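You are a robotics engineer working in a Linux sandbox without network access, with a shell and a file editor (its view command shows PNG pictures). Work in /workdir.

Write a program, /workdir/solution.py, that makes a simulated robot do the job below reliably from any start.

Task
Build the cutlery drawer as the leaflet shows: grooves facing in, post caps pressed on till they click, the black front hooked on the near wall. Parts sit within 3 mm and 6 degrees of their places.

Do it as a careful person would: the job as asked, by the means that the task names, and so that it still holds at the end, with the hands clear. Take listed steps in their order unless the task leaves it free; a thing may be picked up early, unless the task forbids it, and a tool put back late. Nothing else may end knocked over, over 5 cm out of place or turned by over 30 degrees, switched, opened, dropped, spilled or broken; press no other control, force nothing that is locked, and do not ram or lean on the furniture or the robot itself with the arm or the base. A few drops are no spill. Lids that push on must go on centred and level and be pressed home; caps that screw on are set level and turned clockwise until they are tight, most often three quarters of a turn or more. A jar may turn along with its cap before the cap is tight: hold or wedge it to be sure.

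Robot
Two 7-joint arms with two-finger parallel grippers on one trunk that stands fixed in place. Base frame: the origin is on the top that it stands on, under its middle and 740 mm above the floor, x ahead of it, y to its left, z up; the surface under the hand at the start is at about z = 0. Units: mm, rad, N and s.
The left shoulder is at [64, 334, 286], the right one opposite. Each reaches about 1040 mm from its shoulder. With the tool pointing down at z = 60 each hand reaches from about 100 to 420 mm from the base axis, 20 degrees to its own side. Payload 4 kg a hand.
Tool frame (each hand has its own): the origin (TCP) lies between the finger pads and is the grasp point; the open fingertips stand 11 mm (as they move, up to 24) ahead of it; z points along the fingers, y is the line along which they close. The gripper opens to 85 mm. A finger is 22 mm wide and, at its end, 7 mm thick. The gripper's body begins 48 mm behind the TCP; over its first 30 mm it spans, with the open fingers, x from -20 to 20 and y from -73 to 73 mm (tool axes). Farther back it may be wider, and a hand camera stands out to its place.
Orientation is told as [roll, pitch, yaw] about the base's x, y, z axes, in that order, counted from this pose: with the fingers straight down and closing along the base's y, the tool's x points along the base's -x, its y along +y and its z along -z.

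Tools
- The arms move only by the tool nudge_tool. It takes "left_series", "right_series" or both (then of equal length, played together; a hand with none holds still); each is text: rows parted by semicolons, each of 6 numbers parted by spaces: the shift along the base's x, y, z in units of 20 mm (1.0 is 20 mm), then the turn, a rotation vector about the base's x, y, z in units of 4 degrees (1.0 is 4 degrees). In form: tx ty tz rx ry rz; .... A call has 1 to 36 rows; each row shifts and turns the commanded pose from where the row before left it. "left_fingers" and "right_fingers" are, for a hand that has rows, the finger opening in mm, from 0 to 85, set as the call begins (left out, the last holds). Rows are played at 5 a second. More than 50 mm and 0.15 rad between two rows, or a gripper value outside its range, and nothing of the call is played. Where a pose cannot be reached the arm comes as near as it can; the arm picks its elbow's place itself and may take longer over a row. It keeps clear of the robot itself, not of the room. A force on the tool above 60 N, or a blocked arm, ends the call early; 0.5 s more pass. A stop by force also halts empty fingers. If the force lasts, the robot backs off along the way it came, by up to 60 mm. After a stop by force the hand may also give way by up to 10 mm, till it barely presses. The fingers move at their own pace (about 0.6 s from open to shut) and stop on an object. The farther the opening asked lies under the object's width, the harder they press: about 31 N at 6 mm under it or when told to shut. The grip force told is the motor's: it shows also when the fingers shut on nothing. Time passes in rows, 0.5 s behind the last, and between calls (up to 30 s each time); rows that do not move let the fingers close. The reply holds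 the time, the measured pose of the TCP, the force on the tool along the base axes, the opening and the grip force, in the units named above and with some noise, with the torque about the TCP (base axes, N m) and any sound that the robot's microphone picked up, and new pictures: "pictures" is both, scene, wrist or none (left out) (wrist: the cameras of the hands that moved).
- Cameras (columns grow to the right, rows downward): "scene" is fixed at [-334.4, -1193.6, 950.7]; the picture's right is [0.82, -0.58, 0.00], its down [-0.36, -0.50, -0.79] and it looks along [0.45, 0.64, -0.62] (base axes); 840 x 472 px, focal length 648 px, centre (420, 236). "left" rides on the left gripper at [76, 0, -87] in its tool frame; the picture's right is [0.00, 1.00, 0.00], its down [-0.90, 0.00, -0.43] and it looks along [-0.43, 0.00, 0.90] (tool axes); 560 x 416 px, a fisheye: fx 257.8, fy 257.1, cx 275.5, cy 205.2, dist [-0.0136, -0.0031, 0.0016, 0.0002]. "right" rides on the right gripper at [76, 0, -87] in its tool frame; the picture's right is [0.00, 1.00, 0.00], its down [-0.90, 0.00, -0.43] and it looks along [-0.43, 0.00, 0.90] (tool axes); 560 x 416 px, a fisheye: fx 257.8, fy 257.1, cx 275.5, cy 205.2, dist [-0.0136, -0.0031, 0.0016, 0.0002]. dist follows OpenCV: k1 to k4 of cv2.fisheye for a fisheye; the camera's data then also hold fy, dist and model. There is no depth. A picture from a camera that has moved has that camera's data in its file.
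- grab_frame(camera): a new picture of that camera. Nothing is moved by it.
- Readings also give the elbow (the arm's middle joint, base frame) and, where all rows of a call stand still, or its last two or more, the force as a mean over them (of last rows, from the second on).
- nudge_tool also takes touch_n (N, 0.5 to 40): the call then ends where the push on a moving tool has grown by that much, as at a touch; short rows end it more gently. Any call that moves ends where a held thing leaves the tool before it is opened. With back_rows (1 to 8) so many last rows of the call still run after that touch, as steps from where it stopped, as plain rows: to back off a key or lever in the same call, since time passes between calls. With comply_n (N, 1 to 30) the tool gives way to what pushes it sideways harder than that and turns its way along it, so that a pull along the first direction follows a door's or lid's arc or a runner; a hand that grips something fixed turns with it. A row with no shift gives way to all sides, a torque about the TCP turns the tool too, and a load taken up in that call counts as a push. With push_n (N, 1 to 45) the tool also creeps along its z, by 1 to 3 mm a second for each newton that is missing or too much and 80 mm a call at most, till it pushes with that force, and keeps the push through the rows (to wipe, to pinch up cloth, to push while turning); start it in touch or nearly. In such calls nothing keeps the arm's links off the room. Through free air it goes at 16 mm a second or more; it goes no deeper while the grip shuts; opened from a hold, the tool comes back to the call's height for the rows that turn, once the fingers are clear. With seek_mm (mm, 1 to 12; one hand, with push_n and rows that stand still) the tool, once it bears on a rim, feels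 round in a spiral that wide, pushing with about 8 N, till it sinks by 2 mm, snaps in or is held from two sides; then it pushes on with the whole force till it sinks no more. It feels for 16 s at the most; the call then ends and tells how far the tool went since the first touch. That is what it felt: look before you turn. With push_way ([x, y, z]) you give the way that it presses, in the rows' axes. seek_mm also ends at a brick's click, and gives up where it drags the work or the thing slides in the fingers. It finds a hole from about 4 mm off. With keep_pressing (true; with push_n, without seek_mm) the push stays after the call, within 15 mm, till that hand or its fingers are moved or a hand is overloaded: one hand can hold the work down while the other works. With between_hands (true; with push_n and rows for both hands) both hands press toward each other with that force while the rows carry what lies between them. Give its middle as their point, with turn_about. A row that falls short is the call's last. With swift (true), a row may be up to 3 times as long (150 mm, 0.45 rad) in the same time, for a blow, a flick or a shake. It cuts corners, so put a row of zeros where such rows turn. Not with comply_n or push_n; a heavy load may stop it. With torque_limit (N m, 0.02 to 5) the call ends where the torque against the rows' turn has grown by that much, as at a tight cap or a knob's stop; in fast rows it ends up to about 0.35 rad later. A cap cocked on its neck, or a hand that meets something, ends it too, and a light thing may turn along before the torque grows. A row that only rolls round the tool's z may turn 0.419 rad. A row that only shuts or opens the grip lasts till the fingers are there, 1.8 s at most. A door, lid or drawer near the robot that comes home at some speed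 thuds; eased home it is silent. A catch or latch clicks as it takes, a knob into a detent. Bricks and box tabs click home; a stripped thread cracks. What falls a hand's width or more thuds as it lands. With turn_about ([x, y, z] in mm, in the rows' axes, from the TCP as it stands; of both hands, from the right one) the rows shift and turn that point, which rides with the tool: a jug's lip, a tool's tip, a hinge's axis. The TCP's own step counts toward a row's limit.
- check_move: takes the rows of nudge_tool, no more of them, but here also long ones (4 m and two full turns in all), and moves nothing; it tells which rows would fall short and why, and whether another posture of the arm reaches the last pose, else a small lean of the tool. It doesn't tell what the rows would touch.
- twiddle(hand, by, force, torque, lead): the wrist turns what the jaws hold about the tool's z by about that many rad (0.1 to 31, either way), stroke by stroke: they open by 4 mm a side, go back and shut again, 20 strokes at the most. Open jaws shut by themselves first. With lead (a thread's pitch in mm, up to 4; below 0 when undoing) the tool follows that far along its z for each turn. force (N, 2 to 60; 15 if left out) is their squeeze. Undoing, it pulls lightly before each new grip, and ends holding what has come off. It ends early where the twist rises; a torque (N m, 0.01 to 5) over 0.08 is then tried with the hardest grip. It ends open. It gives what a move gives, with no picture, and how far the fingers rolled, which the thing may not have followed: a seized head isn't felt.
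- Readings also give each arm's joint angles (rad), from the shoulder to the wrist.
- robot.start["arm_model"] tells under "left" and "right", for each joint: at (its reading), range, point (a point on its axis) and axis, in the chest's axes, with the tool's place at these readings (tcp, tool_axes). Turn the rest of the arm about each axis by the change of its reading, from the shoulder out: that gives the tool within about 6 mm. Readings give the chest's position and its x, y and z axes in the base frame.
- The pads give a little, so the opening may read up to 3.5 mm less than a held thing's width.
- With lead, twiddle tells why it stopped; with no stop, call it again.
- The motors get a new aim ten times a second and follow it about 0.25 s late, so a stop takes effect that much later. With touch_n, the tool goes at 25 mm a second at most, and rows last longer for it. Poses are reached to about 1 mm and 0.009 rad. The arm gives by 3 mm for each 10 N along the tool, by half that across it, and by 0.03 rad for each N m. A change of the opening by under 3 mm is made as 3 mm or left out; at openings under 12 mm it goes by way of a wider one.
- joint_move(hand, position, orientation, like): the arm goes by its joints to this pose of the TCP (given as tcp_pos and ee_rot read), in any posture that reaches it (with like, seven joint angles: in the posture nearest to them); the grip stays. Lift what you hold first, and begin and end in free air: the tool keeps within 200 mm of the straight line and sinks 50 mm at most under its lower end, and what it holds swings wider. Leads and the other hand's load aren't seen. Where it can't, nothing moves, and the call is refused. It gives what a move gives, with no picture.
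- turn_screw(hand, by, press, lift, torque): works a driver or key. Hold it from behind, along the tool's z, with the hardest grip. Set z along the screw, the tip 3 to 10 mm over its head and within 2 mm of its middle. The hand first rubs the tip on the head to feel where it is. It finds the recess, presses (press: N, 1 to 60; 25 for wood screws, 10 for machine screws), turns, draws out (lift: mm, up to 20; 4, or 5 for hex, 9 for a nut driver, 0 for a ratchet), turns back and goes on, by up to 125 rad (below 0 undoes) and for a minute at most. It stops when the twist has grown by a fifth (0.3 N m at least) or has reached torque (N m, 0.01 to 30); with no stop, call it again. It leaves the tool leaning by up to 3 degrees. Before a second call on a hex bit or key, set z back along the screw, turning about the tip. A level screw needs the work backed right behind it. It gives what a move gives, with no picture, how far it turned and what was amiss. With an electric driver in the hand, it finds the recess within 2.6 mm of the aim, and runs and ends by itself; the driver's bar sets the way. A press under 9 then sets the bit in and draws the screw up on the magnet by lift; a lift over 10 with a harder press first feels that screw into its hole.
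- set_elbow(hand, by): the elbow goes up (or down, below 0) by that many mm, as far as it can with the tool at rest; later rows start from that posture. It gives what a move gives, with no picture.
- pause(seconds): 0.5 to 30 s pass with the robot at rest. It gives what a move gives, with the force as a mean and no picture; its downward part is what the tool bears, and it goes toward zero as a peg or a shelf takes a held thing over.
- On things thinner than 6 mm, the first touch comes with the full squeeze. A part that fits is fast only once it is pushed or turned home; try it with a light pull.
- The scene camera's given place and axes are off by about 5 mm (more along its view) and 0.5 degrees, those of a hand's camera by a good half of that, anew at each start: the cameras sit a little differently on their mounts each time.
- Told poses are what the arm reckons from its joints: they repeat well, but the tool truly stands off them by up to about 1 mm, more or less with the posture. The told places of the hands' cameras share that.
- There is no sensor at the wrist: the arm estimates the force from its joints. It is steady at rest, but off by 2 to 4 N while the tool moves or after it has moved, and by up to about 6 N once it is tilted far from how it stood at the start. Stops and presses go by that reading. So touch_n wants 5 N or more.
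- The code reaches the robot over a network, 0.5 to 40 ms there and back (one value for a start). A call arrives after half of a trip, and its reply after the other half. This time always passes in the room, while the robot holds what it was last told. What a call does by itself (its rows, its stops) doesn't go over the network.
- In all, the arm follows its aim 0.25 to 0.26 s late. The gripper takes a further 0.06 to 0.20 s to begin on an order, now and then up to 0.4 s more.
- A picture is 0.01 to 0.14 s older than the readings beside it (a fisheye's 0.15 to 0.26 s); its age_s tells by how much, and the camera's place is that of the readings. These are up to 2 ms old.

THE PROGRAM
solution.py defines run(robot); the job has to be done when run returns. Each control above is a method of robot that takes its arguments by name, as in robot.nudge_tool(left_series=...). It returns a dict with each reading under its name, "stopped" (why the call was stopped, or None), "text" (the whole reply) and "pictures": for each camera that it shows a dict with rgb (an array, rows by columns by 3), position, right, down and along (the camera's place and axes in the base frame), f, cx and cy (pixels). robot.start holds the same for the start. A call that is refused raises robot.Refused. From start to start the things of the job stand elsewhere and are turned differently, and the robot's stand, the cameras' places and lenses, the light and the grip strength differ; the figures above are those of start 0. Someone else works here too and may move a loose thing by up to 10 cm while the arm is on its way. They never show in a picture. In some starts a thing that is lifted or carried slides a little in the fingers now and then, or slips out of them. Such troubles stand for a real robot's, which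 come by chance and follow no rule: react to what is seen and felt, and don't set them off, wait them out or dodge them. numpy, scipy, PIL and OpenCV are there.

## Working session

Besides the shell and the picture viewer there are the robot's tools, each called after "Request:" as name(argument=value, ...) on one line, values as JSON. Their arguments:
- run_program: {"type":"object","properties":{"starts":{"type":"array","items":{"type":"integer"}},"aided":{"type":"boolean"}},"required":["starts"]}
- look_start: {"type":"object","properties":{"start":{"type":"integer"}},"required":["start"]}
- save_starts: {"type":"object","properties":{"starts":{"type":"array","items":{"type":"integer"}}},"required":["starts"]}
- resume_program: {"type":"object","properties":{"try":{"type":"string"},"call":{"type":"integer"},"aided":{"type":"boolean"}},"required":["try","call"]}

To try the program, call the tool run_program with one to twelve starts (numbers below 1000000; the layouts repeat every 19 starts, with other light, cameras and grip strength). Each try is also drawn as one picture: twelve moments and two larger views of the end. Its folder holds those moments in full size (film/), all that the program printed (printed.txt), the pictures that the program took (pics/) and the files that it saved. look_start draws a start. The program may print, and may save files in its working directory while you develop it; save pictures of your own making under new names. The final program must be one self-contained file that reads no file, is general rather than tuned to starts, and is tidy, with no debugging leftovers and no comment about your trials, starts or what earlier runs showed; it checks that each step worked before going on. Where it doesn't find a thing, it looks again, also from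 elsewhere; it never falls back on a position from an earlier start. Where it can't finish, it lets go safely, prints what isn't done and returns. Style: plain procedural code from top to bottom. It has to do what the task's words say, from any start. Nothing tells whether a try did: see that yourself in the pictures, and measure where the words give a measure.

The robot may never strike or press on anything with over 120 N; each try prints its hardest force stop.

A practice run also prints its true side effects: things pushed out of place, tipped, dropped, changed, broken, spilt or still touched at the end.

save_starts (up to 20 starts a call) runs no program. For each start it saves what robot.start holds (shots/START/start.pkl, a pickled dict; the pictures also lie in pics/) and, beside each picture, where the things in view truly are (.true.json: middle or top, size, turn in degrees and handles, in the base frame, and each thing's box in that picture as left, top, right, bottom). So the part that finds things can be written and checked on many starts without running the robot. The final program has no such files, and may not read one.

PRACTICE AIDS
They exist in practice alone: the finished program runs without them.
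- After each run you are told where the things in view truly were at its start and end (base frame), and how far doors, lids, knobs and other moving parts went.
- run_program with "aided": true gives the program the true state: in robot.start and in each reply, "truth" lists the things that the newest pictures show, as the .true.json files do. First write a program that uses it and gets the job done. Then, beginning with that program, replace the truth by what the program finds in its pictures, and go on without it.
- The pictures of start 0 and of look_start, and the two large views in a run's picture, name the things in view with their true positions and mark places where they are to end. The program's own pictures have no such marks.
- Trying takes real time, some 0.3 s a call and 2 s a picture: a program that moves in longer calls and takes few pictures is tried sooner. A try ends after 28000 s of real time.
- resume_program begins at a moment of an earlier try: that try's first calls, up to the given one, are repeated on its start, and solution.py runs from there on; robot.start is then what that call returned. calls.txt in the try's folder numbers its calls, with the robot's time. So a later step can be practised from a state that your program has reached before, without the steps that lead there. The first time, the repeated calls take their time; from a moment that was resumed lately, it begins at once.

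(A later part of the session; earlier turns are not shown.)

```bash
cd /workdir; sh() { sed -E 's/ +/ /g; s/F \[[^]]*\] M \[[^]]*\]//' | cut -c1-200; }; echo 91; grep -B16 -m1 "TROUBLE" runs/022_start91/log.txt | grep -vE "^ +[0-9.]+ [lr] [0-9] to" | sh; echo 98; grep -B16 -m1 "TROUBLE" runs/022_start98/log.txt | grep -vE "^ +[0-9.]+ [lr] [0-9] to"| sh; echo 102; grep -B13 -m1 "TROUBLE" runs/022_start102/log.txt | grep -vE "^ +[0-9.]+ [lr] [0-9] to"| sh;  echo 92; grep -B13 -m1 "TROUBLE" runs/022_start92/log.txt | grep -vE "^ +[0-9.]+ [lr] [0-9] to"| sh; echo 96;  grep -B10 -A8 -m1 "TROUBLE" runs/022_start96/log.txt | sh; echo 93; grep -B9 -A3 "fell short" runs/022_start93/log.txt | sh
```

```text
91
 view 18 take_aim true-est [ 0.7 0.6 -0.3] tilt 0 foot [97.0, 157.0]
# held False [0. 0.08 0. ]
# shift [0.9 1. 0.6]
# drawer [ 0.1 -0. 0. ] [-0. -0. 0.03] 411 0.91 []
 143.5 r 15 to [ 421.3 -282. 125.7] err [-0.5 1. 4.7] [ 0. 0.1 -0.3]  w 10.0 E 32 J -0.0 0.4 -0.2 2.0 0.1 0.7 1.3 {'touch_n': 8} ['stopped in row 15 (right hand): the force on the tool changed by as m
# sag 0.21
# held False [ 0. -0.01 0. ]
# shift [ 0.1 0. -0.3]
 161.3 r 69 to [ 430.3 -282. 120.9] err [ 0.6 -1.2 1.5] [-0.1 -0.1 0.3]  w 10.0 E 34 J -0.0 0.4 -0.2 2.0 0.1 0.7 1.3 
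# pushed [-0.8 6.2] -8.52
 163.1 r 10 to [ 430.3 -280.5 73.4] err [ 0.6 -1.6 29.8] [0.1 0. 0.2]  w 10.0 E 36 J -0.0 0.5 -0.2 2.0 0.2 0.7 1.3 {'touch_n': 12} ['stopped in row 6 (right hand): the force on the tool changed by as 
# lowered 0 32.28 False
# TROUBLE the long wall does not go into its place
98
 view 23 take_aim true-est [-0.9 -0.1 -0.2] tilt 0 foot [96.0, 158.0]
# held False [0. 1.15 0. ]
# shift [0.8 0.7 0.6]
# drawer [ 0.3 -0.6 0.1] [ 0.01 0. -0.11] 607 0.84 [-0.8 -0.4]
 209.5 l 15 to [ 260. -278.6 126.2] err [ 0.1 -0.9 4.8] [ 0.2 -0.1 0.2]  w 9.9 E 61 J 1.1 1.0 -0.4 0.9 0.4 1.3 0.1 {'touch_n': 8} ['stopped in row 15 (left hand): the force on the tool changed by as m
# sag 0.25
# held False [0. 0.01 0. ]
# shift [ 0. -0. -0.2]
 226.8 l 69 to [ 251. -278.6 121.1] err [-0.6 0.3 1.8] [-0.1 -0.1 -0.2]  w 9.9 E 61 J 1.1 1.0 -0.4 0.9 0.4 1.3 0.1 
# pushed [ 0.9 -4.4] -8.22
 228.6 l 10 to [ 251. -279.9 73.6] err [-1.1 -0.1 33.4] [-0.1 -0.3 -0.2]  w 9.9 E 62 J 1.1 1.0 -0.4 1.0 0.4 1.2 0.1 {'touch_n': 12} ['stopped in row 6 (left hand): the force on the tool changed by as 
# lowered 0 35.88 False
# TROUBLE the long wall does not go into its place
102
 view 31 take_aim true-est [ 0.2 0.2 -0.3] tilt 0 foot [106.0, 166.0]
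 view 32 take_aim true-est [-0.3 0.2 -0.2] tilt 0 foot [106.0, 166.0]
 view 33 take_aim true-est [ 0.8 -0.1 0.3] tilt 0 foot [98.0, 158.0]
# held False [0. 0.43 0. ]
# shift [-3.5 -3. -0.4]
# drawer [-0.3 -0.4 0.1] [0. 0. 0.05] 873 0.94 [-1.3 -0.3 -1. -0.2 0.1 0. ]
 315.7 r 16 to [ 337.2 -401.3 127.5] err [ 0.3 -0.6 1.2] [-0. -0.3 0.1]  w 10.0 E 6 J -0.3 0.2 -0.0 2.3 -0.0 0.6 0.3 {'touch_n': 8} 
# sag -3.33
# TROUBLE the short wall has slid in the fingers
92
 view 46 take_aim true-est [ 0.2 0.4 -2.6] tilt 2 foot [101.0, 149.0]
 view 47 take_aim true-est [-0.2 0.4 -1.7] tilt 2 foot [100.0, 149.0]
 view 48 take_aim true-est [ 0.5 1.4 -1.8] tilt 2 foot [91.0, 140.0]
# held False [0. 1.08 0. ]
# shift [-0.2 -0.1 -0.2]
# drawer [ 0.3 -0.3 0.2] [-0. 0. 0.14] 1109 0.92 [ 0.3 -0. -0.1 -0. -0.3 -0.6 -0.2 -0.6]
 458.8 l 15 to [408.3 177.8 112.6] err [ 0.6 -0.4 2.1] [-0.2 -0.6 -0.1]  w 6.1 E 9 J 0.4 0.4 -0.0 2.1 0.1 0.6 -0.5 {'touch_n': 8} 
# sag -2.56
# TROUBLE the cross divider has slid in the fingers
96
left_width: 85.0
left_grasp_force: 0.0
left_joint angles: [-0.49, 0.26, 0.695, 1.532, -0.169, 1.41, 0.002]
left_elbow: [156.0, 389.0, 691.0]
right_tcp
 640.7 r 8 to [ 335.2 -365.8 270.2] err [ 0.8 -0.8 1. ] [ 0. 0.2 -0.2]  w 55.0 E 48 J 1.9 0.1 2.2 2.0 -0.1 1.2 -0.4 
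 642.9 r 7 to [388.6 -94.7 217.4] err [ 0.5 -0.3 0.4] [ 0.2 -0. -0. ]  w 55.0 E 131 J 3.0 -0.5 2.1 1.8 0.5 1.1 -1.4 
# elbow [-87. 95. 27.]
 645.4 r 7 to [434.4 137.6 165.9] err [ -32.7 -168.9 38.9] [ 0.2 -0. -14.3]  w 55.0 E 279 J 3.1 -1.0 1.6 1.7 1.0 1.5 -1.8 
 649.1 r 5 to [390.1 -90.2 204.8] err [0.3 0.9 0.2] [ 0. -0. 0.]  w 55.0 E 298 J 2.9 -0.9 1.5 1.8 0.9 1.5 -1.8 {'touch_n': 8} 
# TROUBLE the right hand did not get there (it fell short)
# elbow [-211. 158. 140.]
 653.5 r 8 to [ 328.7 -402.1 271.6] err [-0.5 -0.2 -0.2] [-0.2 0.1 -0.2]  w 55.0 E 41 J 1.9 0.1 2.3 2.0 -0.1 1.2 -0.3 
 656.1 r 7 to [ 274.9 -675.1 330. ] err [ 0.3 0.7 -0.6] [-0.2 0.2 -0. ]  w 55.0 E 33 J 1.6 -0.3 2.6 1.5 0.1 1.4 -0.3 
# unwind [1.639, -0.251, 2.573, 1.538, 0.141, 1.391, -0.278] [-1.01 0.25 0. 1.3 0. 1.6 -0.19]
# unwound [1.639, -0.251, 2.573, 1.538, 0.141, 1.391, -0.278] time_s: 656.1
left_tcp_pos: [275.3, 675.1, 330.0]
left_ee_rot: [0.0, -0.002, -1.946]
left_ft_force: [0.0, -0.2, 0.4]
93
 271.8 l 10 to [328.4 404.4 252.7] err [0.2 1.4 0.1] [-0.1 0. 0.2]  w 85.2 E 8 J 0.4 -0.0 0.7 2.1 0.0 1.1 0.4 
 274.4 l 10 to [275. 675. 330.] err [ 0.5 1.3 -0.3] [-0.2 0.2 0. ]  w 85.2 E 103 J -0.2 0.4 1.1 1.5 -0.3 1.5 0.2 
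# elbow [98. 90. 28.]
 278.4 r 8 to [ 302. -391.4 256.8] err [-1.3 0.1 0.8] [-0.5 -0.4 -0. ]  w 28.5 E 100 J 1.7 0.2 2.2 2.1 -0.2 1.2 0.5 
# elbow [-35. -94. 11.]
 282.6 r 8 to [ 329.3 -107.9 183.6] err [ 0.1 -1.9 1.8] [-0.1 -0.2 -0.1]  w 28.5 E 123 J 2.9 -0.4 2.0 2.0 0.5 1.0 -0.3 
# elbow [-87. 86. 22.]
 285.8 r 7 to [353.3 140.3 119.6] err [ -16.8 -182.4 47.3] [ 0.1 -0.1 -38.4]  w 28.5 E 290 J 3.1 -0.9 1.6 1.9 1.0 1.3 -0.6 
 288.7 r 5 to [ 330.7 -101.8 166.9] err [-0.9 0.6 -0.1] [ 0.1 -0. 0. ]  w 28.5 E 304 J 2.9 -0.9 1.5 2.0 0.9 1.3 -0.6 {'touch_n': 8} 
# TROUBLE the right hand did not get there (it fell short)
# elbow [-225. 152. 137.]
 293.8 r 9 to [ 302.8 -388.4 248.4] err [ 0.6 0.9 -0. ] [ 0.1 -0.1 0.3]  w 28.5 E 64 J 1.9 0.1 2.4 2.2 -0.1 1.1 0.4 
 296.1 r 9 to [ 275. -675. 330.] err [-0.1 1.3 0. ] [ 0.3 -0.1 0.1]  w 28.5 E 32 J 1.6 -0.3 2.6 1.5 0.1 1.4 -0.3 
```

```bash
cd /workdir; ls; cat mk.sh; wc -l src/*.py; cat src/40_arms.py
```

```text
__pycache__
dev
log.txt
mk.sh
pics
runs
shots
solution.py
src
src_012
src_014
src_015
src_016
src_019
src_020
src_022
start0
tab.py
#!/bin/bash
cd /workdir; cat src/[1-9]*.py dev/rec.py "$@" > solution.py; python -m pyflakes solution.py 2>/dev/null || python -m py_compile solution.py
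  229 src/10_shapes.py
  173 src/20_vision.py
  175 src/30_search.py
  292 src/40_arms.py
  549 src/50_steps.py
  463 src/60_fallen.py
   90 src/70_run.py
 1971 total


# ---------------------------------------------------------------- what the arms can reach

UPPER_ARM, FOREARM, WRIST = 421.0, 314.0, 309.0
CAMERA = np.array([76.0, 0.0, -87.0])  # in the tool's frame
HIGH = 330.0  # a height of the TCP that clears all that stands on the bench
SHORT = "it fell short"


def posture(hand, tool):
    """Elbow, wrist, the wrist's bend and the last joint's angle, with the elbow up."""
    shoulder, along = cell.shoulder[hand], tool[:3, 2]
    wrist = tool[:3, 3] - WRIST * along
    span = np.linalg.norm(wrist - shoulder)
    out = (wrist - shoulder) / span
    cosine = np.clip((UPPER_ARM ** 2 + span ** 2 - FOREARM ** 2) / (2 * UPPER_ARM * span), -1, 1)
    elbow = shoulder + UPPER_ARM * (out * cosine + unit((0, 0, 1) - out * out[2]) * np.sqrt(1 - cosine ** 2))
    forearm = unit(wrist - elbow) @ tool[:3, :3]
    return elbow, wrist, np.arccos(forearm[2]), np.arctan2(forearm[1], forearm[0])


def box_points(boxes, spacing):
    grids = [np.meshgrid(*[np.linspace(box[k], box[k + 1], int((box[k + 1] - box[k]) / spacing) + 2)
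                           for k in (0, 2, 4)]) for box in boxes]
    return np.concatenate([np.stack(grid, -1).reshape(-1, 3) for grid in grids])


def hand_points(width):
    """Points of the fingers and their links, in slices, and of the gripper, its camera and the wrist."""
    lead, half, elbows = finger_lead(width), width / 2, 62 + width / 10
    slices = [(11, half + 7, lead), (11, half + 8, lead - 12), (12, half + 11, lead - 24), (14, half + 15, lead - 36),
              (20, half + 33, lead - 46), (20, elbows, -58 - width / 3), (20, elbows, -95)]
    finger = np.unique(box_points([(-x, x, half, y, z, z) for x, y, z in slices], 8), axis=0)
    body = box_points([(-20, 20, -25, 25, -60, -48), (-36, 36, -36, 36, -300, -70), (55, 98, -22, 22, -125, -76),
                       (40, 82, -45, 45, -200, -155)], 24)
    return np.concatenate([finger, finger * (1, -1, 1), body])


def strain(hand, tool, points):
    """0 for an easy pose, more towards the arm's limits, and infinite where the arm cannot
    take it or would bring the points (in the tool's frame) near the robot or the leaflets."""
    elbow, wrist, bend, twist = posture(hand, tool)
    span = np.linalg.norm(wrist - cell.shoulder[hand])
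    beyond = -np.sign(cell.shoulder[hand][1]) * tool[1, 3]  # how far it is on the other arm's side
    if not (252 < span < 727 and 0.2 < bend < 1.9 and beyond < 470):
        return np.inf
    points = apply(tool, points)
    from_mast = np.linalg.norm(np.linspace(elbow, wrist, 6)[:, :2], axis=1).min()
    for other, shoulder in cell.shoulder.items():
        room = np.where(points[:, 2] < 120, 54, 66 if other == hand else 80)
        if (np.linalg.norm(points[:, :2] - shoulder[:2], axis=1) < room).any():
            return np.inf
    if (np.linalg.norm(points[:, :2], axis=1) < 55).any() or from_mast < 100:
        return np.inf  # the mast between the arms
    if cell.drawer is not None:
        local = apply(np.linalg.inv(cell.drawer), points)
        room = np.interp(local[:, 1], *cell.leaflets) + np.minimum(0.45 * local[:, 2], 60)
        if ((local[:, 2] < 285) & (local[:, 0] > room)).any():
            return np.inf  # the leaflets that stand behind the drawer
    from_other = np.linalg.norm((wrist - cell.shoulder[HANDS[hand == "left"]])[:2])
    costs = ((285 - span) / 30, (span - 600) / 100, (0.3 - bend) * 8, (abs(twist) - 2.3) * 3,
             (160 - from_mast) / 25, (170 - from_other) / 20, (beyond - 300) / 100)
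    return np.maximum(costs, 0).sum()


def apart(tree, points, gap):
    return tree is None or np.isinf(tree.query(points, distance_upper_bound=gap)[0]).all()


def easy(hand, tool, points):
    """The strain of a pose to stop at: the last joint must be off its stop there."""
    return strain(hand, tool, points) if abs(posture(hand, tool)[3]) < 2.8 else np.inf


def yaw_and_lean(tool):
    """Splits the tool's orientation into a turn about the vertical and a lean from it."""
    x, y, z, w = Rotation.from_matrix(tool[:3, :3] @ DOWN[:3, :3]).as_quat()
    yaw = 2 * np.arctan2(z, w)
    return yaw, unpose(pose(rz=-yaw) @ tool @ DOWN)[3:]


def leg(start, end, turns):
    """Poses on the straight way to the end, one for each row, with so many extra full turns."""
    (yaw, lean), (end_yaw, end_lean) = yaw_and_lean(start), yaw_and_lean(end)
    turn = wrap(end_yaw - yaw) + 2 * np.pi * turns
    shift = end[:3, 3] - start[:3, 3]
    rows = int(max(np.linalg.norm(shift) / 42, np.hypot(turn, np.linalg.norm(end_lean - lean)) / 0.13)) + 1
    return [pose(*(start[:3, 3] + t * shift), rz=yaw + t * turn) @ pose(0, 0, 0, *(lean + t * (end_lean - lean))) @ DOWN
            for t in np.arange(1, rows + 1) / rows]


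def occupied(hand, fingers=None):
    """Points of the hand, opened as it is or wider, and of its load."""
    points = hand_points(max(opening(hand), fingers or 0))[::3]
    if cell.load and cell.load.hand == hand:
        points = np.concatenate([points, apply(cell.load.held, box_points(cell.load.form.boxes, 30))])
    return points


def route(hand, stops, points, beside):
    """A way through the stops that keeps clear, also of the points beside, and keeps the last joint in range, or None."""
    way = [cell.aim[hand]]
    joint = cell.reading[hand + "_joint angles"][6] * cell.twist_sign[hand]
    for stop in stops:
        if stop is not stops[-1] and min(np.abs(stop - other).max() for other in (way[-1], stops[-1])) < 1e-6:
            continue
        for turns in (0, 1, -1):
            poses = leg(way[-1], stop, turns)
            twists = np.unwrap([posture(hand, p)[3] for p in [way[-1]] + poses])
            twists += 2 * np.pi * np.round((joint - twists[0]) / (2 * np.pi))
            if np.abs(twists[1:]).max() < max(2.95, abs(twists[0]) + 0.02):
                break
        else:
            return None
        if stop is not stops[0] and not all(np.isfinite(strain(hand, p, points)) and apart(beside, apply(p, points), 25)
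                                            for p in poses[:-1]):
            return None
        way, joint = way + poses, twists[-1]
    return way[1:]


# ---------------------------------------------------------------- moving

def measured(hand):
    tool = pose(*cell.reading[hand + "_tcp_pos"])
    tool[:3, :3] = Rotation.from_euler("xyz", cell.reading[hand + "_ee_rot"]).as_matrix() @ np.diag([-1, 1, -1])
    return tool


def opening(hand):
    return cell.reading[hand + "_width"]


def force(hand):
    return np.array(cell.reading[hand + "_ft_force"])


def short_of(hand, tool):
    miss = unpose(between(tool, measured(hand)))
    return np.linalg.norm(miss[:3]) > 4 or np.linalg.norm(miss[3:]) > 0.04


def command(control, **arguments):
    """Calls one of the robot's controls and notes its readings."""
    try:
        reply = getattr(cell.robot, control)(**arguments)
    except cell.robot.Refused as refusal:
        raise Trouble("a move was refused (%s)" % refusal) from None
    cell.reading.update({key: value for key, value in reply.items() if key != "pictures"})
    return reply


def play(hand, poses, fingers=None, **options):
    """Moves the hand's aim through the poses. Returns why it was stopped, or None."""
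    if fingers is not None:
        options[hand + "_fingers"] = float(fingers)
    poses = steps(cell.aim[hand], poses[0], 48) + list(poses[1:])
    for first in range(0, len(poses), 36):
        way = [cell.aim[hand]] + poses[first:first + 36]
        rows = [np.r_[(b[:3, 3] - a[:3, 3]) / 20, unpose(b @ np.linalg.inv(a))[3:] / (4 * DEG)]
                for a, b in zip(way, way[1:])]
        options[hand + "_series"] = "; ".join(" ".join("%.5f" % value for value in row) for row in rows)
        reply = command("nudge_tool", **options)
        stopped = reply["stopped"] or ("out of reach" in reply["text"] and short_of(hand, way[-1]) and SHORT)
        cell.aim[hand] = way[-1]
        if stopped:
            cell.aim[hand] = measured(hand)
            return stopped
    return None


def anchor(hand):
    """In free air: brings the reckoned aim to within the arm's smallest step of where the hand is."""
    tool, limit = measured(hand), np.repeat([0.35, 0.003], 3)
    cell.aim[hand] = tool @ pose(*np.clip(unpose(between(tool, cell.aim[hand])), -limit, limit))


def steps(start, end, length):
    """Poses on a short straight way, so many mm apart."""
    change = unpose(between(start, end))
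    count = int(max(np.linalg.norm(change[:3]) / length, np.linalg.norm(change[3:]) / 0.14)) + 1
    return [start @ pose(*(change * k / count)) for k in range(1, count + 1)]


def glide(hand, tool, length=25.0, fingers=None, **options):
    return play(hand, steps(cell.aim[hand], tool, length), fingers, **options)


def park_pose(hand):
    side = np.sign(cell.shoulder[hand][1])
    return pose(*(cell.shoulder[hand][:2] + (215, 345 * side)), HIGH, rz=1.2 * side) @ DOWN


def detours(hand, tool, points):
    """Stops on the way to a pose: up, across and down; first straight and low, then round and high."""
    here, base = cell.aim[hand], cell.shoulder[hand][:2]
    level = 108 - min(apply(p, points)[:, 2].min() - p[2, 3] for p in (here, tool))
    outward = unit((here[:2, 3] + tool[:2, 3]) / 2 - base)
    hubs = [] if cell.drawer is None else [cell.drawer[:2, 3]]
    for height in (level, level + 70, max(HIGH, level + 205)):
        start, end = (at_height(p, max(p[2, 3], height)) for p in (here, tool))
        for hub in [None] + hubs + [base + 330 * outward, base + 480 * outward]:
            yield [start] + ([] if hub is None else [pose(*(hub - p[:2, 3])) @ p for p in (start, end)]) + [end, tool]
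    chance = np.random.default_rng(0)
    for _ in range(300):
        start, end = (at_height(p, max(p[2, 3], level)) for p in (here, tool))
        hubs = [pose(*(p[:2, 3] + chance.normal(0, 130, 2)), level + chance.uniform(0, 220),
                     rz=heading(p) + chance.normal(0, 0.8)) @ DOWN for p in (here, tool)]
        if all(np.isfinite(strain(hand, hub, points)) for hub in hubs):
            yield [start] + hubs + [end, tool]


def raise_elbow(hand):
    """Brings the elbow back up where it has sunk to one side."""
    sunk = posture(hand, measured(hand))[0] - cell.reading[hand + "_elbow"]
    if np.linalg.norm(sunk) > 60 and sunk[2] > 8:
        trace("elbow", np.round(sunk))
        with suppress(Trouble):
            command("set_elbow", hand=hand, by=300)
        anchor(hand)


def wound_up(hand):
    """Whether the shoulder, the upper arm or the forearm has rolled over, so that the elbow cannot stay up."""
    return np.abs(cell.reading[hand + "_joint angles"])[[0, 2, 4]].max() > 2.0


def travel(hand, tool, fingers=None, alone=True, unwind=True):
    """Takes the hand through free air to a pose. If it is to be alone, the other hand is parked first."""
    other = HANDS[hand == "left"]
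    if alone and not cell.parked[other]:
        park(other, alone=False)
    if unwind and wound_up(hand):
        park(hand, alone)
    beside = None if alone else cKDTree(apply(measured(other), occupied(other)))
    points = occupied(hand, fingers)
    way = next(filter(None, (route(hand, stops, points, beside) for stops in detours(hand, tool, points))), None)
    if way is None:
        raise Trouble("the %s hand finds no clear way" % hand)
    cell.parked[hand] = False
    for stretch in np.array_split(way, len(way) // 11 + 1):
        raise_elbow(hand)
        stopped = play(hand, stretch, fingers)
        if stopped == SHORT:  # a step towards its own side gives the arm room again
            glide(hand, pose(*60 * unit((park_pose(hand) - cell.aim[hand])[:2, 3])) @ cell.aim[hand], 12, touch_n=8)
        if stopped:
            raise Trouble("the %s hand did not get there (%s)" % (hand, stopped))
    anchor(hand)
    if np.linalg.norm((tool - measured(hand))[:3, 3]) > 5:
        raise Trouble("the %s hand did not get there" % hand)


def park(hand, alone=True):
    """Takes the hand out to its side. An arm that has wound itself up is put straight there."""
    travel(hand, park_pose(hand), alone=alone, unwind=False)
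    cell.parked[hand] = True
    if wound_up(hand):
        tool, reading = measured(hand), cell.reading
        bearing = np.arctan2(*(tool[:3, 3] - cell.shoulder[hand])[1::-1])
        like = [bearing * cell.swing_sign[hand], 0.25, 0, 1.3, 0, 1.6, posture(hand, tool)[3] * cell.twist_sign[hand]]
        trace("unwind", reading[hand + "_joint angles"], np.round(like, 2))
        with suppress(Trouble):
            command("joint_move", hand=hand, position=reading[hand + "_tcp_pos"], orientation=reading[hand + "_ee_rot"],
                    like=[float(angle) for angle in like])
        trace("unwound", reading[hand + "_joint angles"], reading["text"][:300])
        cell.aim[hand] = measured(hand)


def look(hand):
    """A picture from the hand's camera, with the hand at rest."""
    reply = command("nudge_tool", **{hand + "_series": "0 0 0 0 0 0"}, pictures="wrist")
    return make_view(hand, reply["pictures"][hand], measured(hand), opening(hand))


def wake(robot):
    """Takes in the robot's state and lifts both hands clear."""
    model = robot.start["arm_model"]
    cell.robot, cell.reading, cell.drawer, cell.leaflets = robot, dict(robot.start), None, ([0], [125])
    cell.built, cell.loose, cell.slots, cell.shunned, cell.searched = [], [], [], [], []
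    cell.astray = []  # parts that may have fallen, as they were last known; without a score, only roughly
    cell.white, cell.load = {}, None
    chest = np.array(robot.start["chest position"])
    cell.shoulder = {h: chest + (*model[h]["point"][0][:2], model[h]["point"][1][2]) for h in HANDS}
    cell.swing_sign = {h: np.sign(model[h]["axis"][0][2]) for h in HANDS}
    cell.twist_sign = {h: -np.sign(np.dot(model[h]["axis"][6], model[h]["tool_axes"][2])) for h in HANDS}
    cell.mount = {h: np.eye(4) for h in HANDS}
    cell.drawer_for = {}  # the drawer's pose as each arm reckons it
    cell.aim = {h: measured(h) for h in HANDS}
    cell.parked = {h: True for h in HANDS}
    for hand in HANDS:
        glide(hand, at_height(cell.aim[hand], max(HIGH, cell.aim[hand][2, 3])))
```

```bash
cd /workdir; cat src/50_steps.py
```

```text
# ---------------------------------------------------------------- getting to know the bench

def viewpoint(hand, point, height, yaws):
    """The easiest pose that has the hand's camera over the point, or as near to that as the arm can."""
    points, outward = hand_points(85), unit(point[:2] - cell.shoulder[hand][:2])
    for shift in (0, 30, -30, 60, -60, 100, -100, 150, -150, 200, -200):
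        tools = [pose(*(point[:2] + shift * outward), height, rz=yaw) @ pose(-25) @ DOWN for yaw in yaws]
        costs = [easy(hand, tool, points) + 0.1 * abs(wrap(heading(tool) - heading(cell.aim[hand]))) for tool in tools]
        if np.isfinite(min(costs)):
            return tools[int(np.argmin(costs))]
    raise Trouble("the %s hand cannot look there" % hand)


def nearest_hand(point):
    return min(HANDS, key=lambda hand: np.linalg.norm(point[:2] - cell.shoulder[hand][:2]))


def look_over(hand, point, height, yaws=np.arange(8) * np.pi / 4):
    travel(hand, viewpoint(hand, point, height, yaws), fingers=85)
    return look(hand)


def find_drawer():
    """Finds the drawer's bottom from high up and returns the views taken."""
    views = []
    for x, y in ((365, 250), (365, 480), (520, 200)):
        for hand in HANDS[::-1]:
            cell.parked = dict.fromkeys(HANDS, True)
            views.append(look_over(hand, np.array([x, y * np.sign(cell.shoulder[hand][1])]), 400, [0]))
        cell.parked = dict.fromkeys(HANDS, False)
        score, drawer = max((spot_drawer(view) for view in views[-2:]), key=lambda find: find[0])
        if score > 0.55:
            cell.drawer = drawer
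            return views
    raise Trouble("the drawer's bottom was not found")


def calibrate(hand, views):
    """Finds how the hand's camera truly sits, and its white, from views of the drawer's bottom."""
    def arrange(values):
        for view in views:
            view.camera = view.told @ pose(*values[:6])
        return [(view, BOTTOM, cell.drawer @ pose(*values[6:9], rz=values[9]), ()) for view in near]

    near = [view for view in views if np.linalg.norm(view.tool[:2, 3] - cell.drawer[:2, 3]) < 600]
    values, _, found = settle(arrange, np.zeros(10), (3, 3, 4, 0.007, 0.007, 0.007, 8, 8, 1, 0.05),
                              (12, 12, 12, 8, 8, 8, 5, 5, 3, 3, 2, 1.5))
    if found.mean() < 0.5:
        raise Trouble("the %s camera does not make out the drawer's bottom" % hand)
    cell.mount[hand], cell.drawer = pose(*values[:6]), arrange(values)[0][2]
    cell.drawer_for[hand] = cell.drawer
    plate = apply(cell.drawer, box_points([(-70, 70, -110, 110, FLOOR, FLOOR)], 10))
    cell.white[hand] = np.median([np.median(sample(view.rgb, project(view, plate[visible(view, plate)])), 0)
                                  for view in near if visible(view, plate).sum() > 100], 0)


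def bench_spots(hand, shift=(0, 0, 0)):
    """The places round the drawer, on this hand's side, where parts are looked for."""
    spots = [(0, -440, 0), (-110, -290, 0), (-180, -80, 0), (-180, 90, 0), (-90, 325, 0), (50, 325, 0)]
    return [point for point in apply(cell.drawer, np.add(spots, shift)) if nearest_hand(point) == hand]


def survey():
    """Looks over the drawer and round it with both hands, and takes stock of the loose parts."""
    views = find_drawer()
    for hand in HANDS[::-1]:
        spots, middle = bench_spots(hand), cell.drawer[:3, 3]
        views += [look_over(hand, point, 240, [0]) for point in spots if point[1] < middle[1]]
        for yaw, height in ((np.pi / 2, 215), (0, 130), (-np.pi / 2, 215)):
            views.append(look_over(hand, middle, height, [heading(cell.drawer) + yaw]))
        views += [look_over(hand, point, 240, [0]) for point in spots if point[1] >= middle[1]]
        calibrate(hand, [view for view in views if view.hand == hand])
    cell.leaflets = leaflet_edge(views)
    take_stock(views, cell.drawer @ pose(-100, -40), (620, 1300))
    cell.slots = [part for part in cell.loose if part.form in RAILS]


def look_about(stands):
    """The views from those of the (hand, point, height, yaws) that can be reached."""
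    views = []
    for stand in stands:
        with suppress(Trouble):
            views.append(look_over(*stand))
    if not views:
        raise Trouble("no hand gets to a place to look from")
    return views


def search_near(centre):
    """Looks round a place from two sides, and takes stock there anew."""
    views = look_about([(nearest_hand(centre), centre + shift, 230) for shift in ((0, 45, 0), (0, -45, 0))])
    cell.loose = [part for part in cell.loose if np.linalg.norm(part.at[:2, 3] - centre[:2]) > 110]
    take_stock(views, pose(*centre[:2]), (560, 560))


def search_bench(attempt):
    """Looks over the whole bench again, from other places at each attempt. Returns the views."""
    shift = apply(pose(rz=2.1 * attempt), (0, 70, 0))
    stands = [(hand, point, 290) for hand in HANDS[::-1] for point in bench_spots(hand, shift)]
    views = look_about(stands + [(nearest_hand(cell.drawer[:3, 3]), cell.drawer[:3, 3] + shift / 2, 250)])
    cell.loose = []
    take_stock(views, cell.drawer @ pose(-100, -40), (620, 1300))
    return views


# ---------------------------------------------------------------- choosing a grip

def handling(depth, spare, offsets, turns, rims):
    return SimpleNamespace(depth=depth, spare=spare, offsets=offsets, turns=turns, rims=rims)


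# For each form: how far down the fingertips take it and how much wider they open; where along it
# they may take it (towards the camera, best first); in how many turns it fits its seat; and how far
# above its seat it has something to enter.
HANDLING = {
    LONG_WALL: handling(26, 18, (0, 12, -12), 1, (60,)),
    SHORT_WALL: handling(24, 18, (-6, -14, 8), 1, (60,)),
    LONG_DIVIDER: handling(24, 20, (0, 12, -12), 2, (60,)),
    CROSS_DIVIDER: handling(22, 20, (19, 22), 2, (60, 21)),
    BIN: handling(12, 16, (0, 15, -15), 2, (60, 42)),
    CAP: handling(12, 16, (0,), 12, ()),
    FRONT: handling(12, 20, (0, 15, -15, 30, -30), 1, (14,))}
TILTS = (0, 2.5, -2.5, 5, -5, 9, -9, 16, -16, 24, -24, 32, -32, 40, -40, 47, -47)


def grips(form):
    """Tool poses in the part's frame, each with a cost and the width that is gripped."""
    way = HANDLING[form]
    places = [(1.2 * np.sqrt(rank), pose(offset), form.size[1]) for rank, offset in enumerate(way.offsets)]
    if form is BIN:  # or by one of its walls
        places += [(4, pose(*side * np.array(wall[:2]), rz=wall[2]), 2.2)
                   for wall in ((38.4, 0, np.pi / 2), (0, 26.4, 0)) for side in (-1, 1)]
    turns = np.arange(0, 360, 15 if form is CAP else 180) * DEG
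    for (cost, place, width), turn, tilt in itertools.product(places, turns, TILTS):
        height = form.size[2] - way.depth + 11 * abs(np.sin(tilt * DEG))
        tips = pose(rz=turn) @ place @ pose(z=height, ry=tilt * DEG)
        grip = tips @ DOWN @ pose(z=-finger_lead(width))
        if form in (SHORT_WALL, CROSS_DIVIDER):  # from beyond its end, the camera sees less well where that is
            cost += max(0, abs(apply(grip, CAMERA)[0]) - form.size[0] / 2) / 3
        yield cost + abs(tilt) / 8, grip, width


def lookout(part, grip):
    """The pose over a grip from which the camera has the part in view; of a board, the top face alone."""
    form, above = part.form, raised(grip, 65 + part.form.size[0] / 6)
    eye, limit = apply(above, CAMERA)[0], form.size[0] / 2 - 14
    return part.at @ pose((np.clip(eye, -limit, limit) - eye) * (form in BOARDS)) @ above


def bumps(tool, points, things):
    """Whether the points of a hand that comes straight down to this pose meet one of the things."""
    points = apply(tool, points)
    points = points[points[:, 2] < 110]
    return any(inside(form.bulk - (0, 0, 0, 0, 100, 0), apply(np.linalg.inv(at), points), (2.5, 2.5, 1.5)).any()
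               for form, at in things if np.linalg.norm(at[:2, 3] - tool[:2, 3]) < 330)


def alike(first, second):
    change = unpose(between(first, second))
    return np.linalg.norm(change[:3]) < 15 and np.linalg.norm(change[3:]) < 0.2


def workable(plan):
    """Whether the hand has reach and room for a plan, both at the part and at the seat."""
    part = plan.part
    points = hand_points(plan.wide)
    take, put = part.at @ plan.grip, cell.drawer @ plan.seat @ plan.grip
    stops = [raised(tool, up) for tool in (take, put) for up in (0, 25, 85)] + [lookout(part, plan.grip)]
    return (all(np.isfinite(easy(plan.hand, tool, points)) for tool in stops)
            and not bumps(take, points, scenery()) and not bumps(put, points, scenery(part)))


def plan_grip(part, seat):
    """The hand, the grip and the turn of the seat that are easiest both at the part and at the seat, or None."""
    form, way, plans = part.form, HANDLING[part.form], []
    seats = [seat @ pose(rz=2 * np.pi * k / way.turns) for k in range(way.turns)]
    hull = hand_points(form.size[1] + way.spare)[::11]
    for hand, (cost, grip, width) in itertools.product(HANDS, grips(form)):
        take = part.at @ grip
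        cost += easy(hand, take, hull) + 0.3 * cell.parked[hand] + 0.1 * abs(wrap(heading(take) - heading(cell.aim[hand])))
        if not np.isfinite(cost):
            continue
        cost -= 1.5 * alike(cell.aim[hand], lookout(part, grip))
        cost += sum(1 + 2 * (abs(tool[:3, 1] @ take[:3, 1]) > 0.92) for tool in cell.shunned
                    if np.linalg.norm(tool[:3, 3] - take[:3, 3]) < 8)
        for turned in seats:
            put = cell.drawer @ turned @ grip
            twist = abs(posture(hand, put)[3] - posture(hand, take)[3])
            plans.append(SimpleNamespace(cost=cost + easy(hand, put, hull) + 0.08 * twist, part=part, form=form,
                                         hand=hand, grip=grip, width=width, wide=width + way.spare, seat=turned))
    return next((plan for plan in sorted(plans, key=lambda plan: plan.cost) if plan.cost < np.inf and workable(plan)), None)


def next_plan(form):
    """Shares the parts of this form out among their free seats, and returns the plan for the first."""
    plans = [[plan_grip(part, seat) for part in in_stock(form)] for seat in free_seats(form)]
    pairs = linear_sum_assignment(np.array([[plan.cost if plan else 1e3 for plan in row] for row in plans]))
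    chosen = [plans[seat][part] for seat, part in zip(*pairs) if plans[seat][part]]
    if chosen:
        return chosen[0]
    if len(in_stock(form)) < len(free_seats(form)):
        raise Lost("a %s is missing" % form.name)
    write_off(in_stock(form)[0])  # to be stood up somewhere else
    raise Trouble("no hand can take the %s straight to its place" % form.name)


# ---------------------------------------------------------------- picking up and putting back

def approach(form):
    """Goes to a part of this form and measures it from close by. Returns the plan for it."""
    plan = next_plan(form)
    for _ in range(6):
        part, hand, above = plan.part, plan.hand, lookout(plan.part, plan.grip)
        cell.shunned.append(part.at @ plan.grip)  # till the hand has got there
        travel(hand, above, fingers=max(45, plan.wide))
        cell.shunned.pop()
        if not find_near(part, look(hand)):
            search_near(part.at[:3, 3])
            plan = next_plan(form)
            continue
        trace("pre", form.name, hand, np.round(unpose(part.at), 2), np.round(unpose(between(DOWN, plan.grip)), 2), plan.width)
        plan = plan_grip(part, plan.seat) or next_plan(form)
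        if plan.hand == hand and alike(above, lookout(plan.part, plan.grip)):
            return plan
    raise Lost("the %s is not clearly seen" % form.name)


def write_off(part):
    """Takes a part out of the stock, to be looked for where it was."""
    cell.loose.remove(part)
    cell.astray.append(Part(part.form, part.at))


def close_on(load):
    """Shuts the fingers on a part. Its plan becomes the load, and tells how the part is held."""
    hand = load.hand
    play(hand, [cell.aim[hand]] * 3, max(0, load.width - 8))
    miss = unpose(between(load.part.at @ load.grip, measured(hand))) * (1, 0, 1, 0, 1, 0)  # the jaws centre it sideways
    load.held = np.linalg.inv(load.grip @ pose(*miss))
    load.origin, cell.load = measured(hand) @ load.held, load
    cell.loose, cell.astray = ([part for part in parts if part is not load.part] for parts in (cell.loose, cell.astray))


def reach_in(plan):
    """Moves the open hand the last of the way to a part. Returns whether it got there; if not, it has drawn back."""
    hand, start, tool = plan.hand, cell.aim[plan.hand], plan.part.at @ plan.grip
    if not glide(hand, tool, 4, touch_n=7):
        return True
    there = between(measured(hand), tool)[2, 3] < 4  # the fingertips may touch what the part stands on or beside
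    glide(hand, backed(measured(hand), 1) if there else start, 10)
    return there


def pick_up(load):
    """Takes a standing part as planned and lifts it."""
    hand, tool = load.hand, load.part.at @ load.grip
    play(hand, steps(cell.aim[hand], raised(tool, 60), 25), load.wide)
    stopped = glide(hand, raised(tool, HANDLING[load.form].depth + 4), 25)
    anchor(hand)
    if stopped or not reach_in(load):
        cell.shunned.append(tool)
        write_off(load.part)
        raise Trouble("the fingers met something on their way to the %s" % load.form.name)
    close_on(load)
    carry(load, steps(cell.aim[hand], raised(tool, 20), 7) + steps(raised(tool, 20), raised(tool, 100), 27))


def holds(load):
    return abs(opening(load.hand) - load.width) < min(3.6, 0.6 * load.width)


def carry(load, poses, **options):
    """Moves the hand that has a load, and checks that it still has it."""
    stopped = play(load.hand, poses, **options)
    if not holds(load):
        raise Trouble("the %s is not in the fingers" % load.form.name)
    return stopped


def tool_for(load, at):
    return at @ np.linalg.inv(load.held)


def transport(load, at):
    """Takes the load through free air to a pose."""
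    travel(load.hand, tool_for(load, at))
    if not holds(load):
        raise Trouble("the %s is not in the fingers" % load.form.name)


def bring(load, at, length=5.0, **options):
    return carry(load, steps(cell.aim[load.hand], tool_for(load, at), length), **options)


def height_over(load, goal):
    return (measured(load.hand) @ load.held)[2, 3] - goal[2, 3]


def wiggle(load, start, drop, size):
    """Lets the load feel its way down by so much, swaying along, across and about the vertical."""
    poses = []
    for k in range(1, 49):
        fade, down = size * min(1, k / 3, (48 - k) / 6), np.interp(k, (0, 39, 48), (0, 0.6 * drop, drop))
        along, across, turn = fade * np.sin(k * np.array([0.7, 0.93, 0.52])) * (2.0, 1.4, 0.7)
        poses.append(tool_for(load, raised(start, -down) @ pose(along, across, rz=turn / max(80, load.form.size[0] / 2))))
    carry(load, poses)


def toe_in(load, rim, size):
    """Lets a board feel its way into its two slots, one end after the other. Each end goes in
    drawn back from its slot's bottom, since an end that catches only turns the board in the fingers."""
    side, poses = np.sign(apply(np.linalg.inv(load.held), (10, 0, 0))[0]), []
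    for k in range(69):
        first = np.interp(k, (0, 32, 68), (2.5, -7.5, -10))
        second = np.interp(k, (0, 32, 68), (12, 4.5, -10))
        along = np.interp(k, (30, 34, 62, 68), (-1.3, 1.2, 1.2, 0))
        across = 2.2 * size * min(1, k / 2, (68 - k) / 6) * np.sin(0.85 * k)
        lean = side * (second - first) / load.form.size[0]
        poses.append(tool_for(load, rim @ pose(side * along, across, (first + second) / 2, ry=lean)))
    carry(load, poses)


def lower(load, goal, size):
    """Lowers the load into its seat, feeling its way at each rim. Returns whether it got down."""
    hand, rims = load.hand, HANDLING[load.form].rims
    for rim in rims:
        slots = load.form in BOARDS and rim == rims[0]
        start = raised(goal, rim + (7 if slots else 2.5))
        if bring(load, start, touch_n=12):
            trace("lowered", rim, height_over(load, goal), True)
            return False
        anchor(hand)
        free = force(hand)
        if slots:
            toe_in(load, raised(goal, rim), size)
        else:
            wiggle(load, start, 12, size)
        push = (force(hand) - free)[:2]
        trace("pushed", np.round(push, 1), height_over(load, goal) - rim)
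        if height_over(load, goal) > rim - 4:
            return False
        goal = pose(*np.clip(0.3 * push, -1.5, 1.5) * (np.abs(push) > 2)) @ goal
    touch_down(load, goal)
    trace("lowered", 0, height_over(load, goal), False)
    return height_over(load, goal) < (3 if load.form in BOARDS else 7)


def touch_down(load, goal):
    """Lowers the load till it rests on something, at the latest a little under its goal."""
    if not bring(load, raised(goal, min(2.5, height_over(load, goal))), touch_n=12):
        bring(load, raised(goal, -5), 2, touch_n=10)


def let_go(load, back=45, up=0):
    """Opens the fingers and draws the hand away, back along its axis or up."""
    hand, tool = load.hand, measured(load.hand)
    play(hand, [tool] * 3, load.wide)
    if cell.load is load:
        cell.load = None
    glide(hand, raised(backed(tool, back), up), 14)
    anchor(hand)


def set_down(load, at):
    """Stands the load in a rack or on the bench, and lets go of it."""
    transport(load, raised(at, 125))
    bring(load, raised(at, 50), 25)
    if abs(at[2, 3] - RACK) < 2 and lean_of(at) < 5 * DEG:
        bring(load, raised(at, RAIL - RACK + 3), touch_n=10)
        wiggle(load, raised(at, height_over(load, at) + 1), 10, 1.2)
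    touch_down(load, at)
    trace("set down", height_over(load, at))
    let_go(load)


def put_back(load):
    """Puts the load back where it was taken from, which sets it straight again."""
    at = cell.aim[load.hand] @ load.held
    if at[2, 3] < RIM + 15 and bring(load, at_height(at, RIM + 15), touch_n=8):
        bring(load, at, touch_n=8)
        let_go(load, 0, 40)
        cell.astray.append(Part(load.form, at, 1.0))
        raise Trouble("the %s is stuck" % load.form.name)
    set_down(load, load.origin)
    if hasattr(load, "seat"):
        cell.loose.append(load.part)
    else:
        cell.astray.append(Part(load.form, load.origin, 1.0))


# ---------------------------------------------------------------- measuring over the drawer

def sight_drawer(view, others):
    """The drawer's pose as this view sees it, and where the built boards stand within their play."""
    def placed(values):
        drawer, shifts = cell.drawer_for[view.hand] @ pose(*values[:6]), values[6:].reshape(-1, 2)
        return [(BOTTOM, drawer)] + [(form, drawer @ seat @ pose(*shift)) for (form, seat), shift in zip(cell.built, shifts)]

    def arrange(values):
        things = placed(values)
        return [(view, form, at, [other for other in things + others if other[1] is not at])
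                for form, at in things if form in BOARDS + [BOTTOM]]

    spread = [0.8, 0.8, 0.15, 0.0004, 0.0004, 0.003]
    spread += [slack * (form in BOARDS) for form, _ in cell.built for slack in (0.8, 0.4)]
    values, _, found = settle(arrange, np.zeros(len(spread)), spread, (8, 5, 3, 2, 1.5))
    trace("drawer", np.round(values[:3], 1), np.round(values[3:6] / DEG, 2), len(found), round(found.mean(), 2), np.round(values[6:14], 1))
    if found.mean() < 0.4:
        raise Trouble("the drawer is not clearly seen")
    return placed(values)


def upper_edges(form, depth):
    """The edges of the form's faces that look up, down to this depth under its top."""
    edges = form.edges
    return edges[(edges[:, 2:, 2] > 0).any(1) & (edges[:, 0, 2] >= form.size[2] - depth)]


def cross_edge(load):
    """The middle and the outward direction of the edge across a held board's outline that lies under the camera."""
    edges = upper_edges(load.form, 0)
    edges = edges[edges[:, 1, 1] != 0]
    x, outward = edges[:, 0, 0], (edges[:, 2] + edges[:, 3]) * (1, 1, 0)
    ahead = apply(np.linalg.inv(load.held), CAMERA)[0] - x
    faces_eye = outward[:, 0] * ahead > 0
    best = np.argmin(np.abs(ahead) + 20 * faces_eye)
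    return edges[x == x[best], 0].mean(0), outward[best]


def shift_along(load, view):
    """How far along its x a held board lies from where it is reckoned: where it first ends, going outward."""
    (middle, outward), at = cross_edge(load), view.tool @ load.held
    points = middle + np.outer((-0.8, -0.4, 0, 0.4, 0.8), (0, 1, 0))
    if not visible(view, apply(at, points)).all():
        return 0.0
    scale = np.linalg.norm(np.diff(project(view, apply(at, [middle, middle + outward])), axis=0))
    shifts = np.arange(-18 * scale, 18 * scale) / 4 / scale
    colours = sample(view.rgb, project(view, apply(at, points[:, None] + shifts[:, None] * outward))).mean(0)
    contrast = colour_steps(colours[None])[1][0]
    capped = np.minimum(contrast, 2.5)
    peaks = (contrast[12:-1] >= contrast[11:-2]) & (contrast[12:-1] > contrast[13:])
    merit = peaks * (capped[12:-1] - np.maximum.accumulate(capped)[:-13])
    best = 12 + merit.argmax()
    best += contrast[best:best + 14].argmax() if contrast[best:best + 14].max() > 3 * contrast[best] else 0
    return shifts[best] * outward[0]


def sight_load(load, views):
    """Measures where the load sits in the fingers, taking it to be level."""
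    def fitted(slide):
        return settle(lambda v: [(view, seen, view.tool @ pose(*v) @ load.held, ()) for view in views],
                      np.zeros(6), (along, 1, slide, 0, 0, 0.008), reaches)[0]

    form, edges, along, reaches = load.form, upper_edges(load.form, 13), 1.5, (12, 8, 4, 2)
    if form in BOARDS:  # first by its sides, then by an edge across it
        edges = edges[(edges[:, 1, 0] != 0) & (np.abs(edges[:, 0, 1]) == form.size[1] / 2)]
        along, reaches = 0, (6, 4, 3, 2)
    seen = replace(form, edges=edges)
    has_slid = form in (BIN, CAP) and fitted(3)[2] > 4
    trace("held", has_slid, np.round(fitted(3 * has_slid)[:3], 2))
    load.held = pose(*fitted(3 * has_slid)) @ load.held
    if form in BOARDS:
        trace("shift", np.round([shift_along(load, view) * np.sign(load.held[0, 0]) for view in views], 1))
        load.held = load.held @ pose(np.median([shift_along(load, view) for view in views]))


# ---------------------------------------------------------------- fitting a part

def line_up(load, things):
    """The load's seat; for a divider, moved so that its ends are over the grooves as the walls now stand."""
    drawer = things[0][1]
    if load.form.colour != "brown":
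        return drawer @ load.seat
    walls = [(seat, at) for (form, seat), (_, at) in zip(cell.built, things[1:]) if form.cuts]
    ends = []
    for end in apply(load.seat, np.outer((-0.5, 0.5), load.form.size * (1, 0, 0))):
        seat, at = min(walls, key=lambda wall: abs(apply(np.linalg.inv(wall[0]), end)[1]))
        ends.append(apply(at @ np.linalg.inv(seat), end))
    along = ends[1] - ends[0]
    return pose(*np.mean(ends, 0), rz=np.arctan2(along[1], along[0]))


def feel_height(load, goal):
    """Rests a held board lightly on the rim beside its slots, which tells how far it has slid down in the fingers."""
    rim = at_height(goal, RIM) @ pose(0, 9)
    bring(load, raised(rim, height_over(load, rim)))
    bring(load, raised(rim, -4.5), 2, touch_n=8)
    slid = height_over(load, rim)
    trace("sag", slid)
    load.held = load.held @ pose(z=-max(slid, 0))
    bring(load, raised(rim, 12))
    if not -2.5 < slid < 9:
        raise Trouble("the %s has slid in the fingers" % load.form.name)


def take_aim(load):
    """Takes the load over its seat and measures both in one picture. Returns the pose it is to get to.
    A board is seen against three backgrounds, and the front is held clear of the posts."""
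    form, views = load.form, []
    hover = at_height(cell.drawer_for[load.hand] @ load.seat, 102)
    shifts = [(4, -12, 4), (-4, 19, 4), (0, 9, -5)] if form in BOARDS else [(0, -3.5 * (form is FRONT), 0)]
    transport(load, hover @ pose(*shifts[0]))
    for shift in shifts:
        bring(load, hover @ pose(*shift), 12)
        views.append(look(load.hand))
    sight_load(load, views)
    goal = line_up(load, sight_drawer(views[-1], [(form, views[-1].tool @ load.held)]))
    if form in BOARDS:
        feel_height(load, goal)
        sight_load(load, views)
    return goal


def press_on(load, goal):
    """Finds the peg with the cap and presses the cap on. Returns whether it clicked."""
    hand = load.hand
    bring(load, raised(goal, 13), touch_n=10)
    anchor(hand)
    bring(load, raised(goal, 8.5), 2, touch_n=7)
    for feel in ({"seek_mm": 5}, {}):  # a cap that slips straight onto its peg leaves nothing to feel for
        sank = play(hand, [cell.aim[hand]] * (5 if feel else 12), push_n=36, push_way=[0, 0, -1], **feel)
        cell.aim[hand] = measured(hand)
        trace("pressed", height_over(load, goal), np.round(between(goal, measured(hand) @ load.held)[:2, 3], 1))
        if "snap" in cell.reading["text"] or "click" in cell.reading["text"]:
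            return True
        if sank or height_over(load, goal) > 3:
            break
    return False


def seen_seated(view, form, seat):
    things = sight_drawer(view, [(form, cell.drawer @ seat)])
    values, _, found = settle(lambda v: [(view, form, things[0][1] @ seat @ pose(*v), things)],
                              np.zeros(6), (1, 0.7, 3, 0.003, 0.02 * (form is not CAP), 0.005), (6, 4, 3, 2, 2))
    trace("built", np.round(values[:3], 1), np.round(values[3:] / DEG, 2), len(found), round(found.mean(), 2))
    return found.mean() > 0.4 and values[2] + abs(values[4]) * form.size[0] / 2 < 5


def seated(hand, form, seat):
    """Looks at a fitted part from one side of it, or from both. Returns whether it is in its seat."""
    inward = seat[:3, 1] * (-np.sign(seat[:3, 3] @ seat[:3, 1]) or 1.0)
    for aside in (70, -45, 30):
        point = apply(cell.drawer, seat[:3, 3] + aside * inward)
        with suppress(Trouble):
            if seen_seated(look_over(hand, point, 200, heading(cell.aim[hand]) + np.arange(8) * np.pi / 4), form, seat):
                return True
    return False
```

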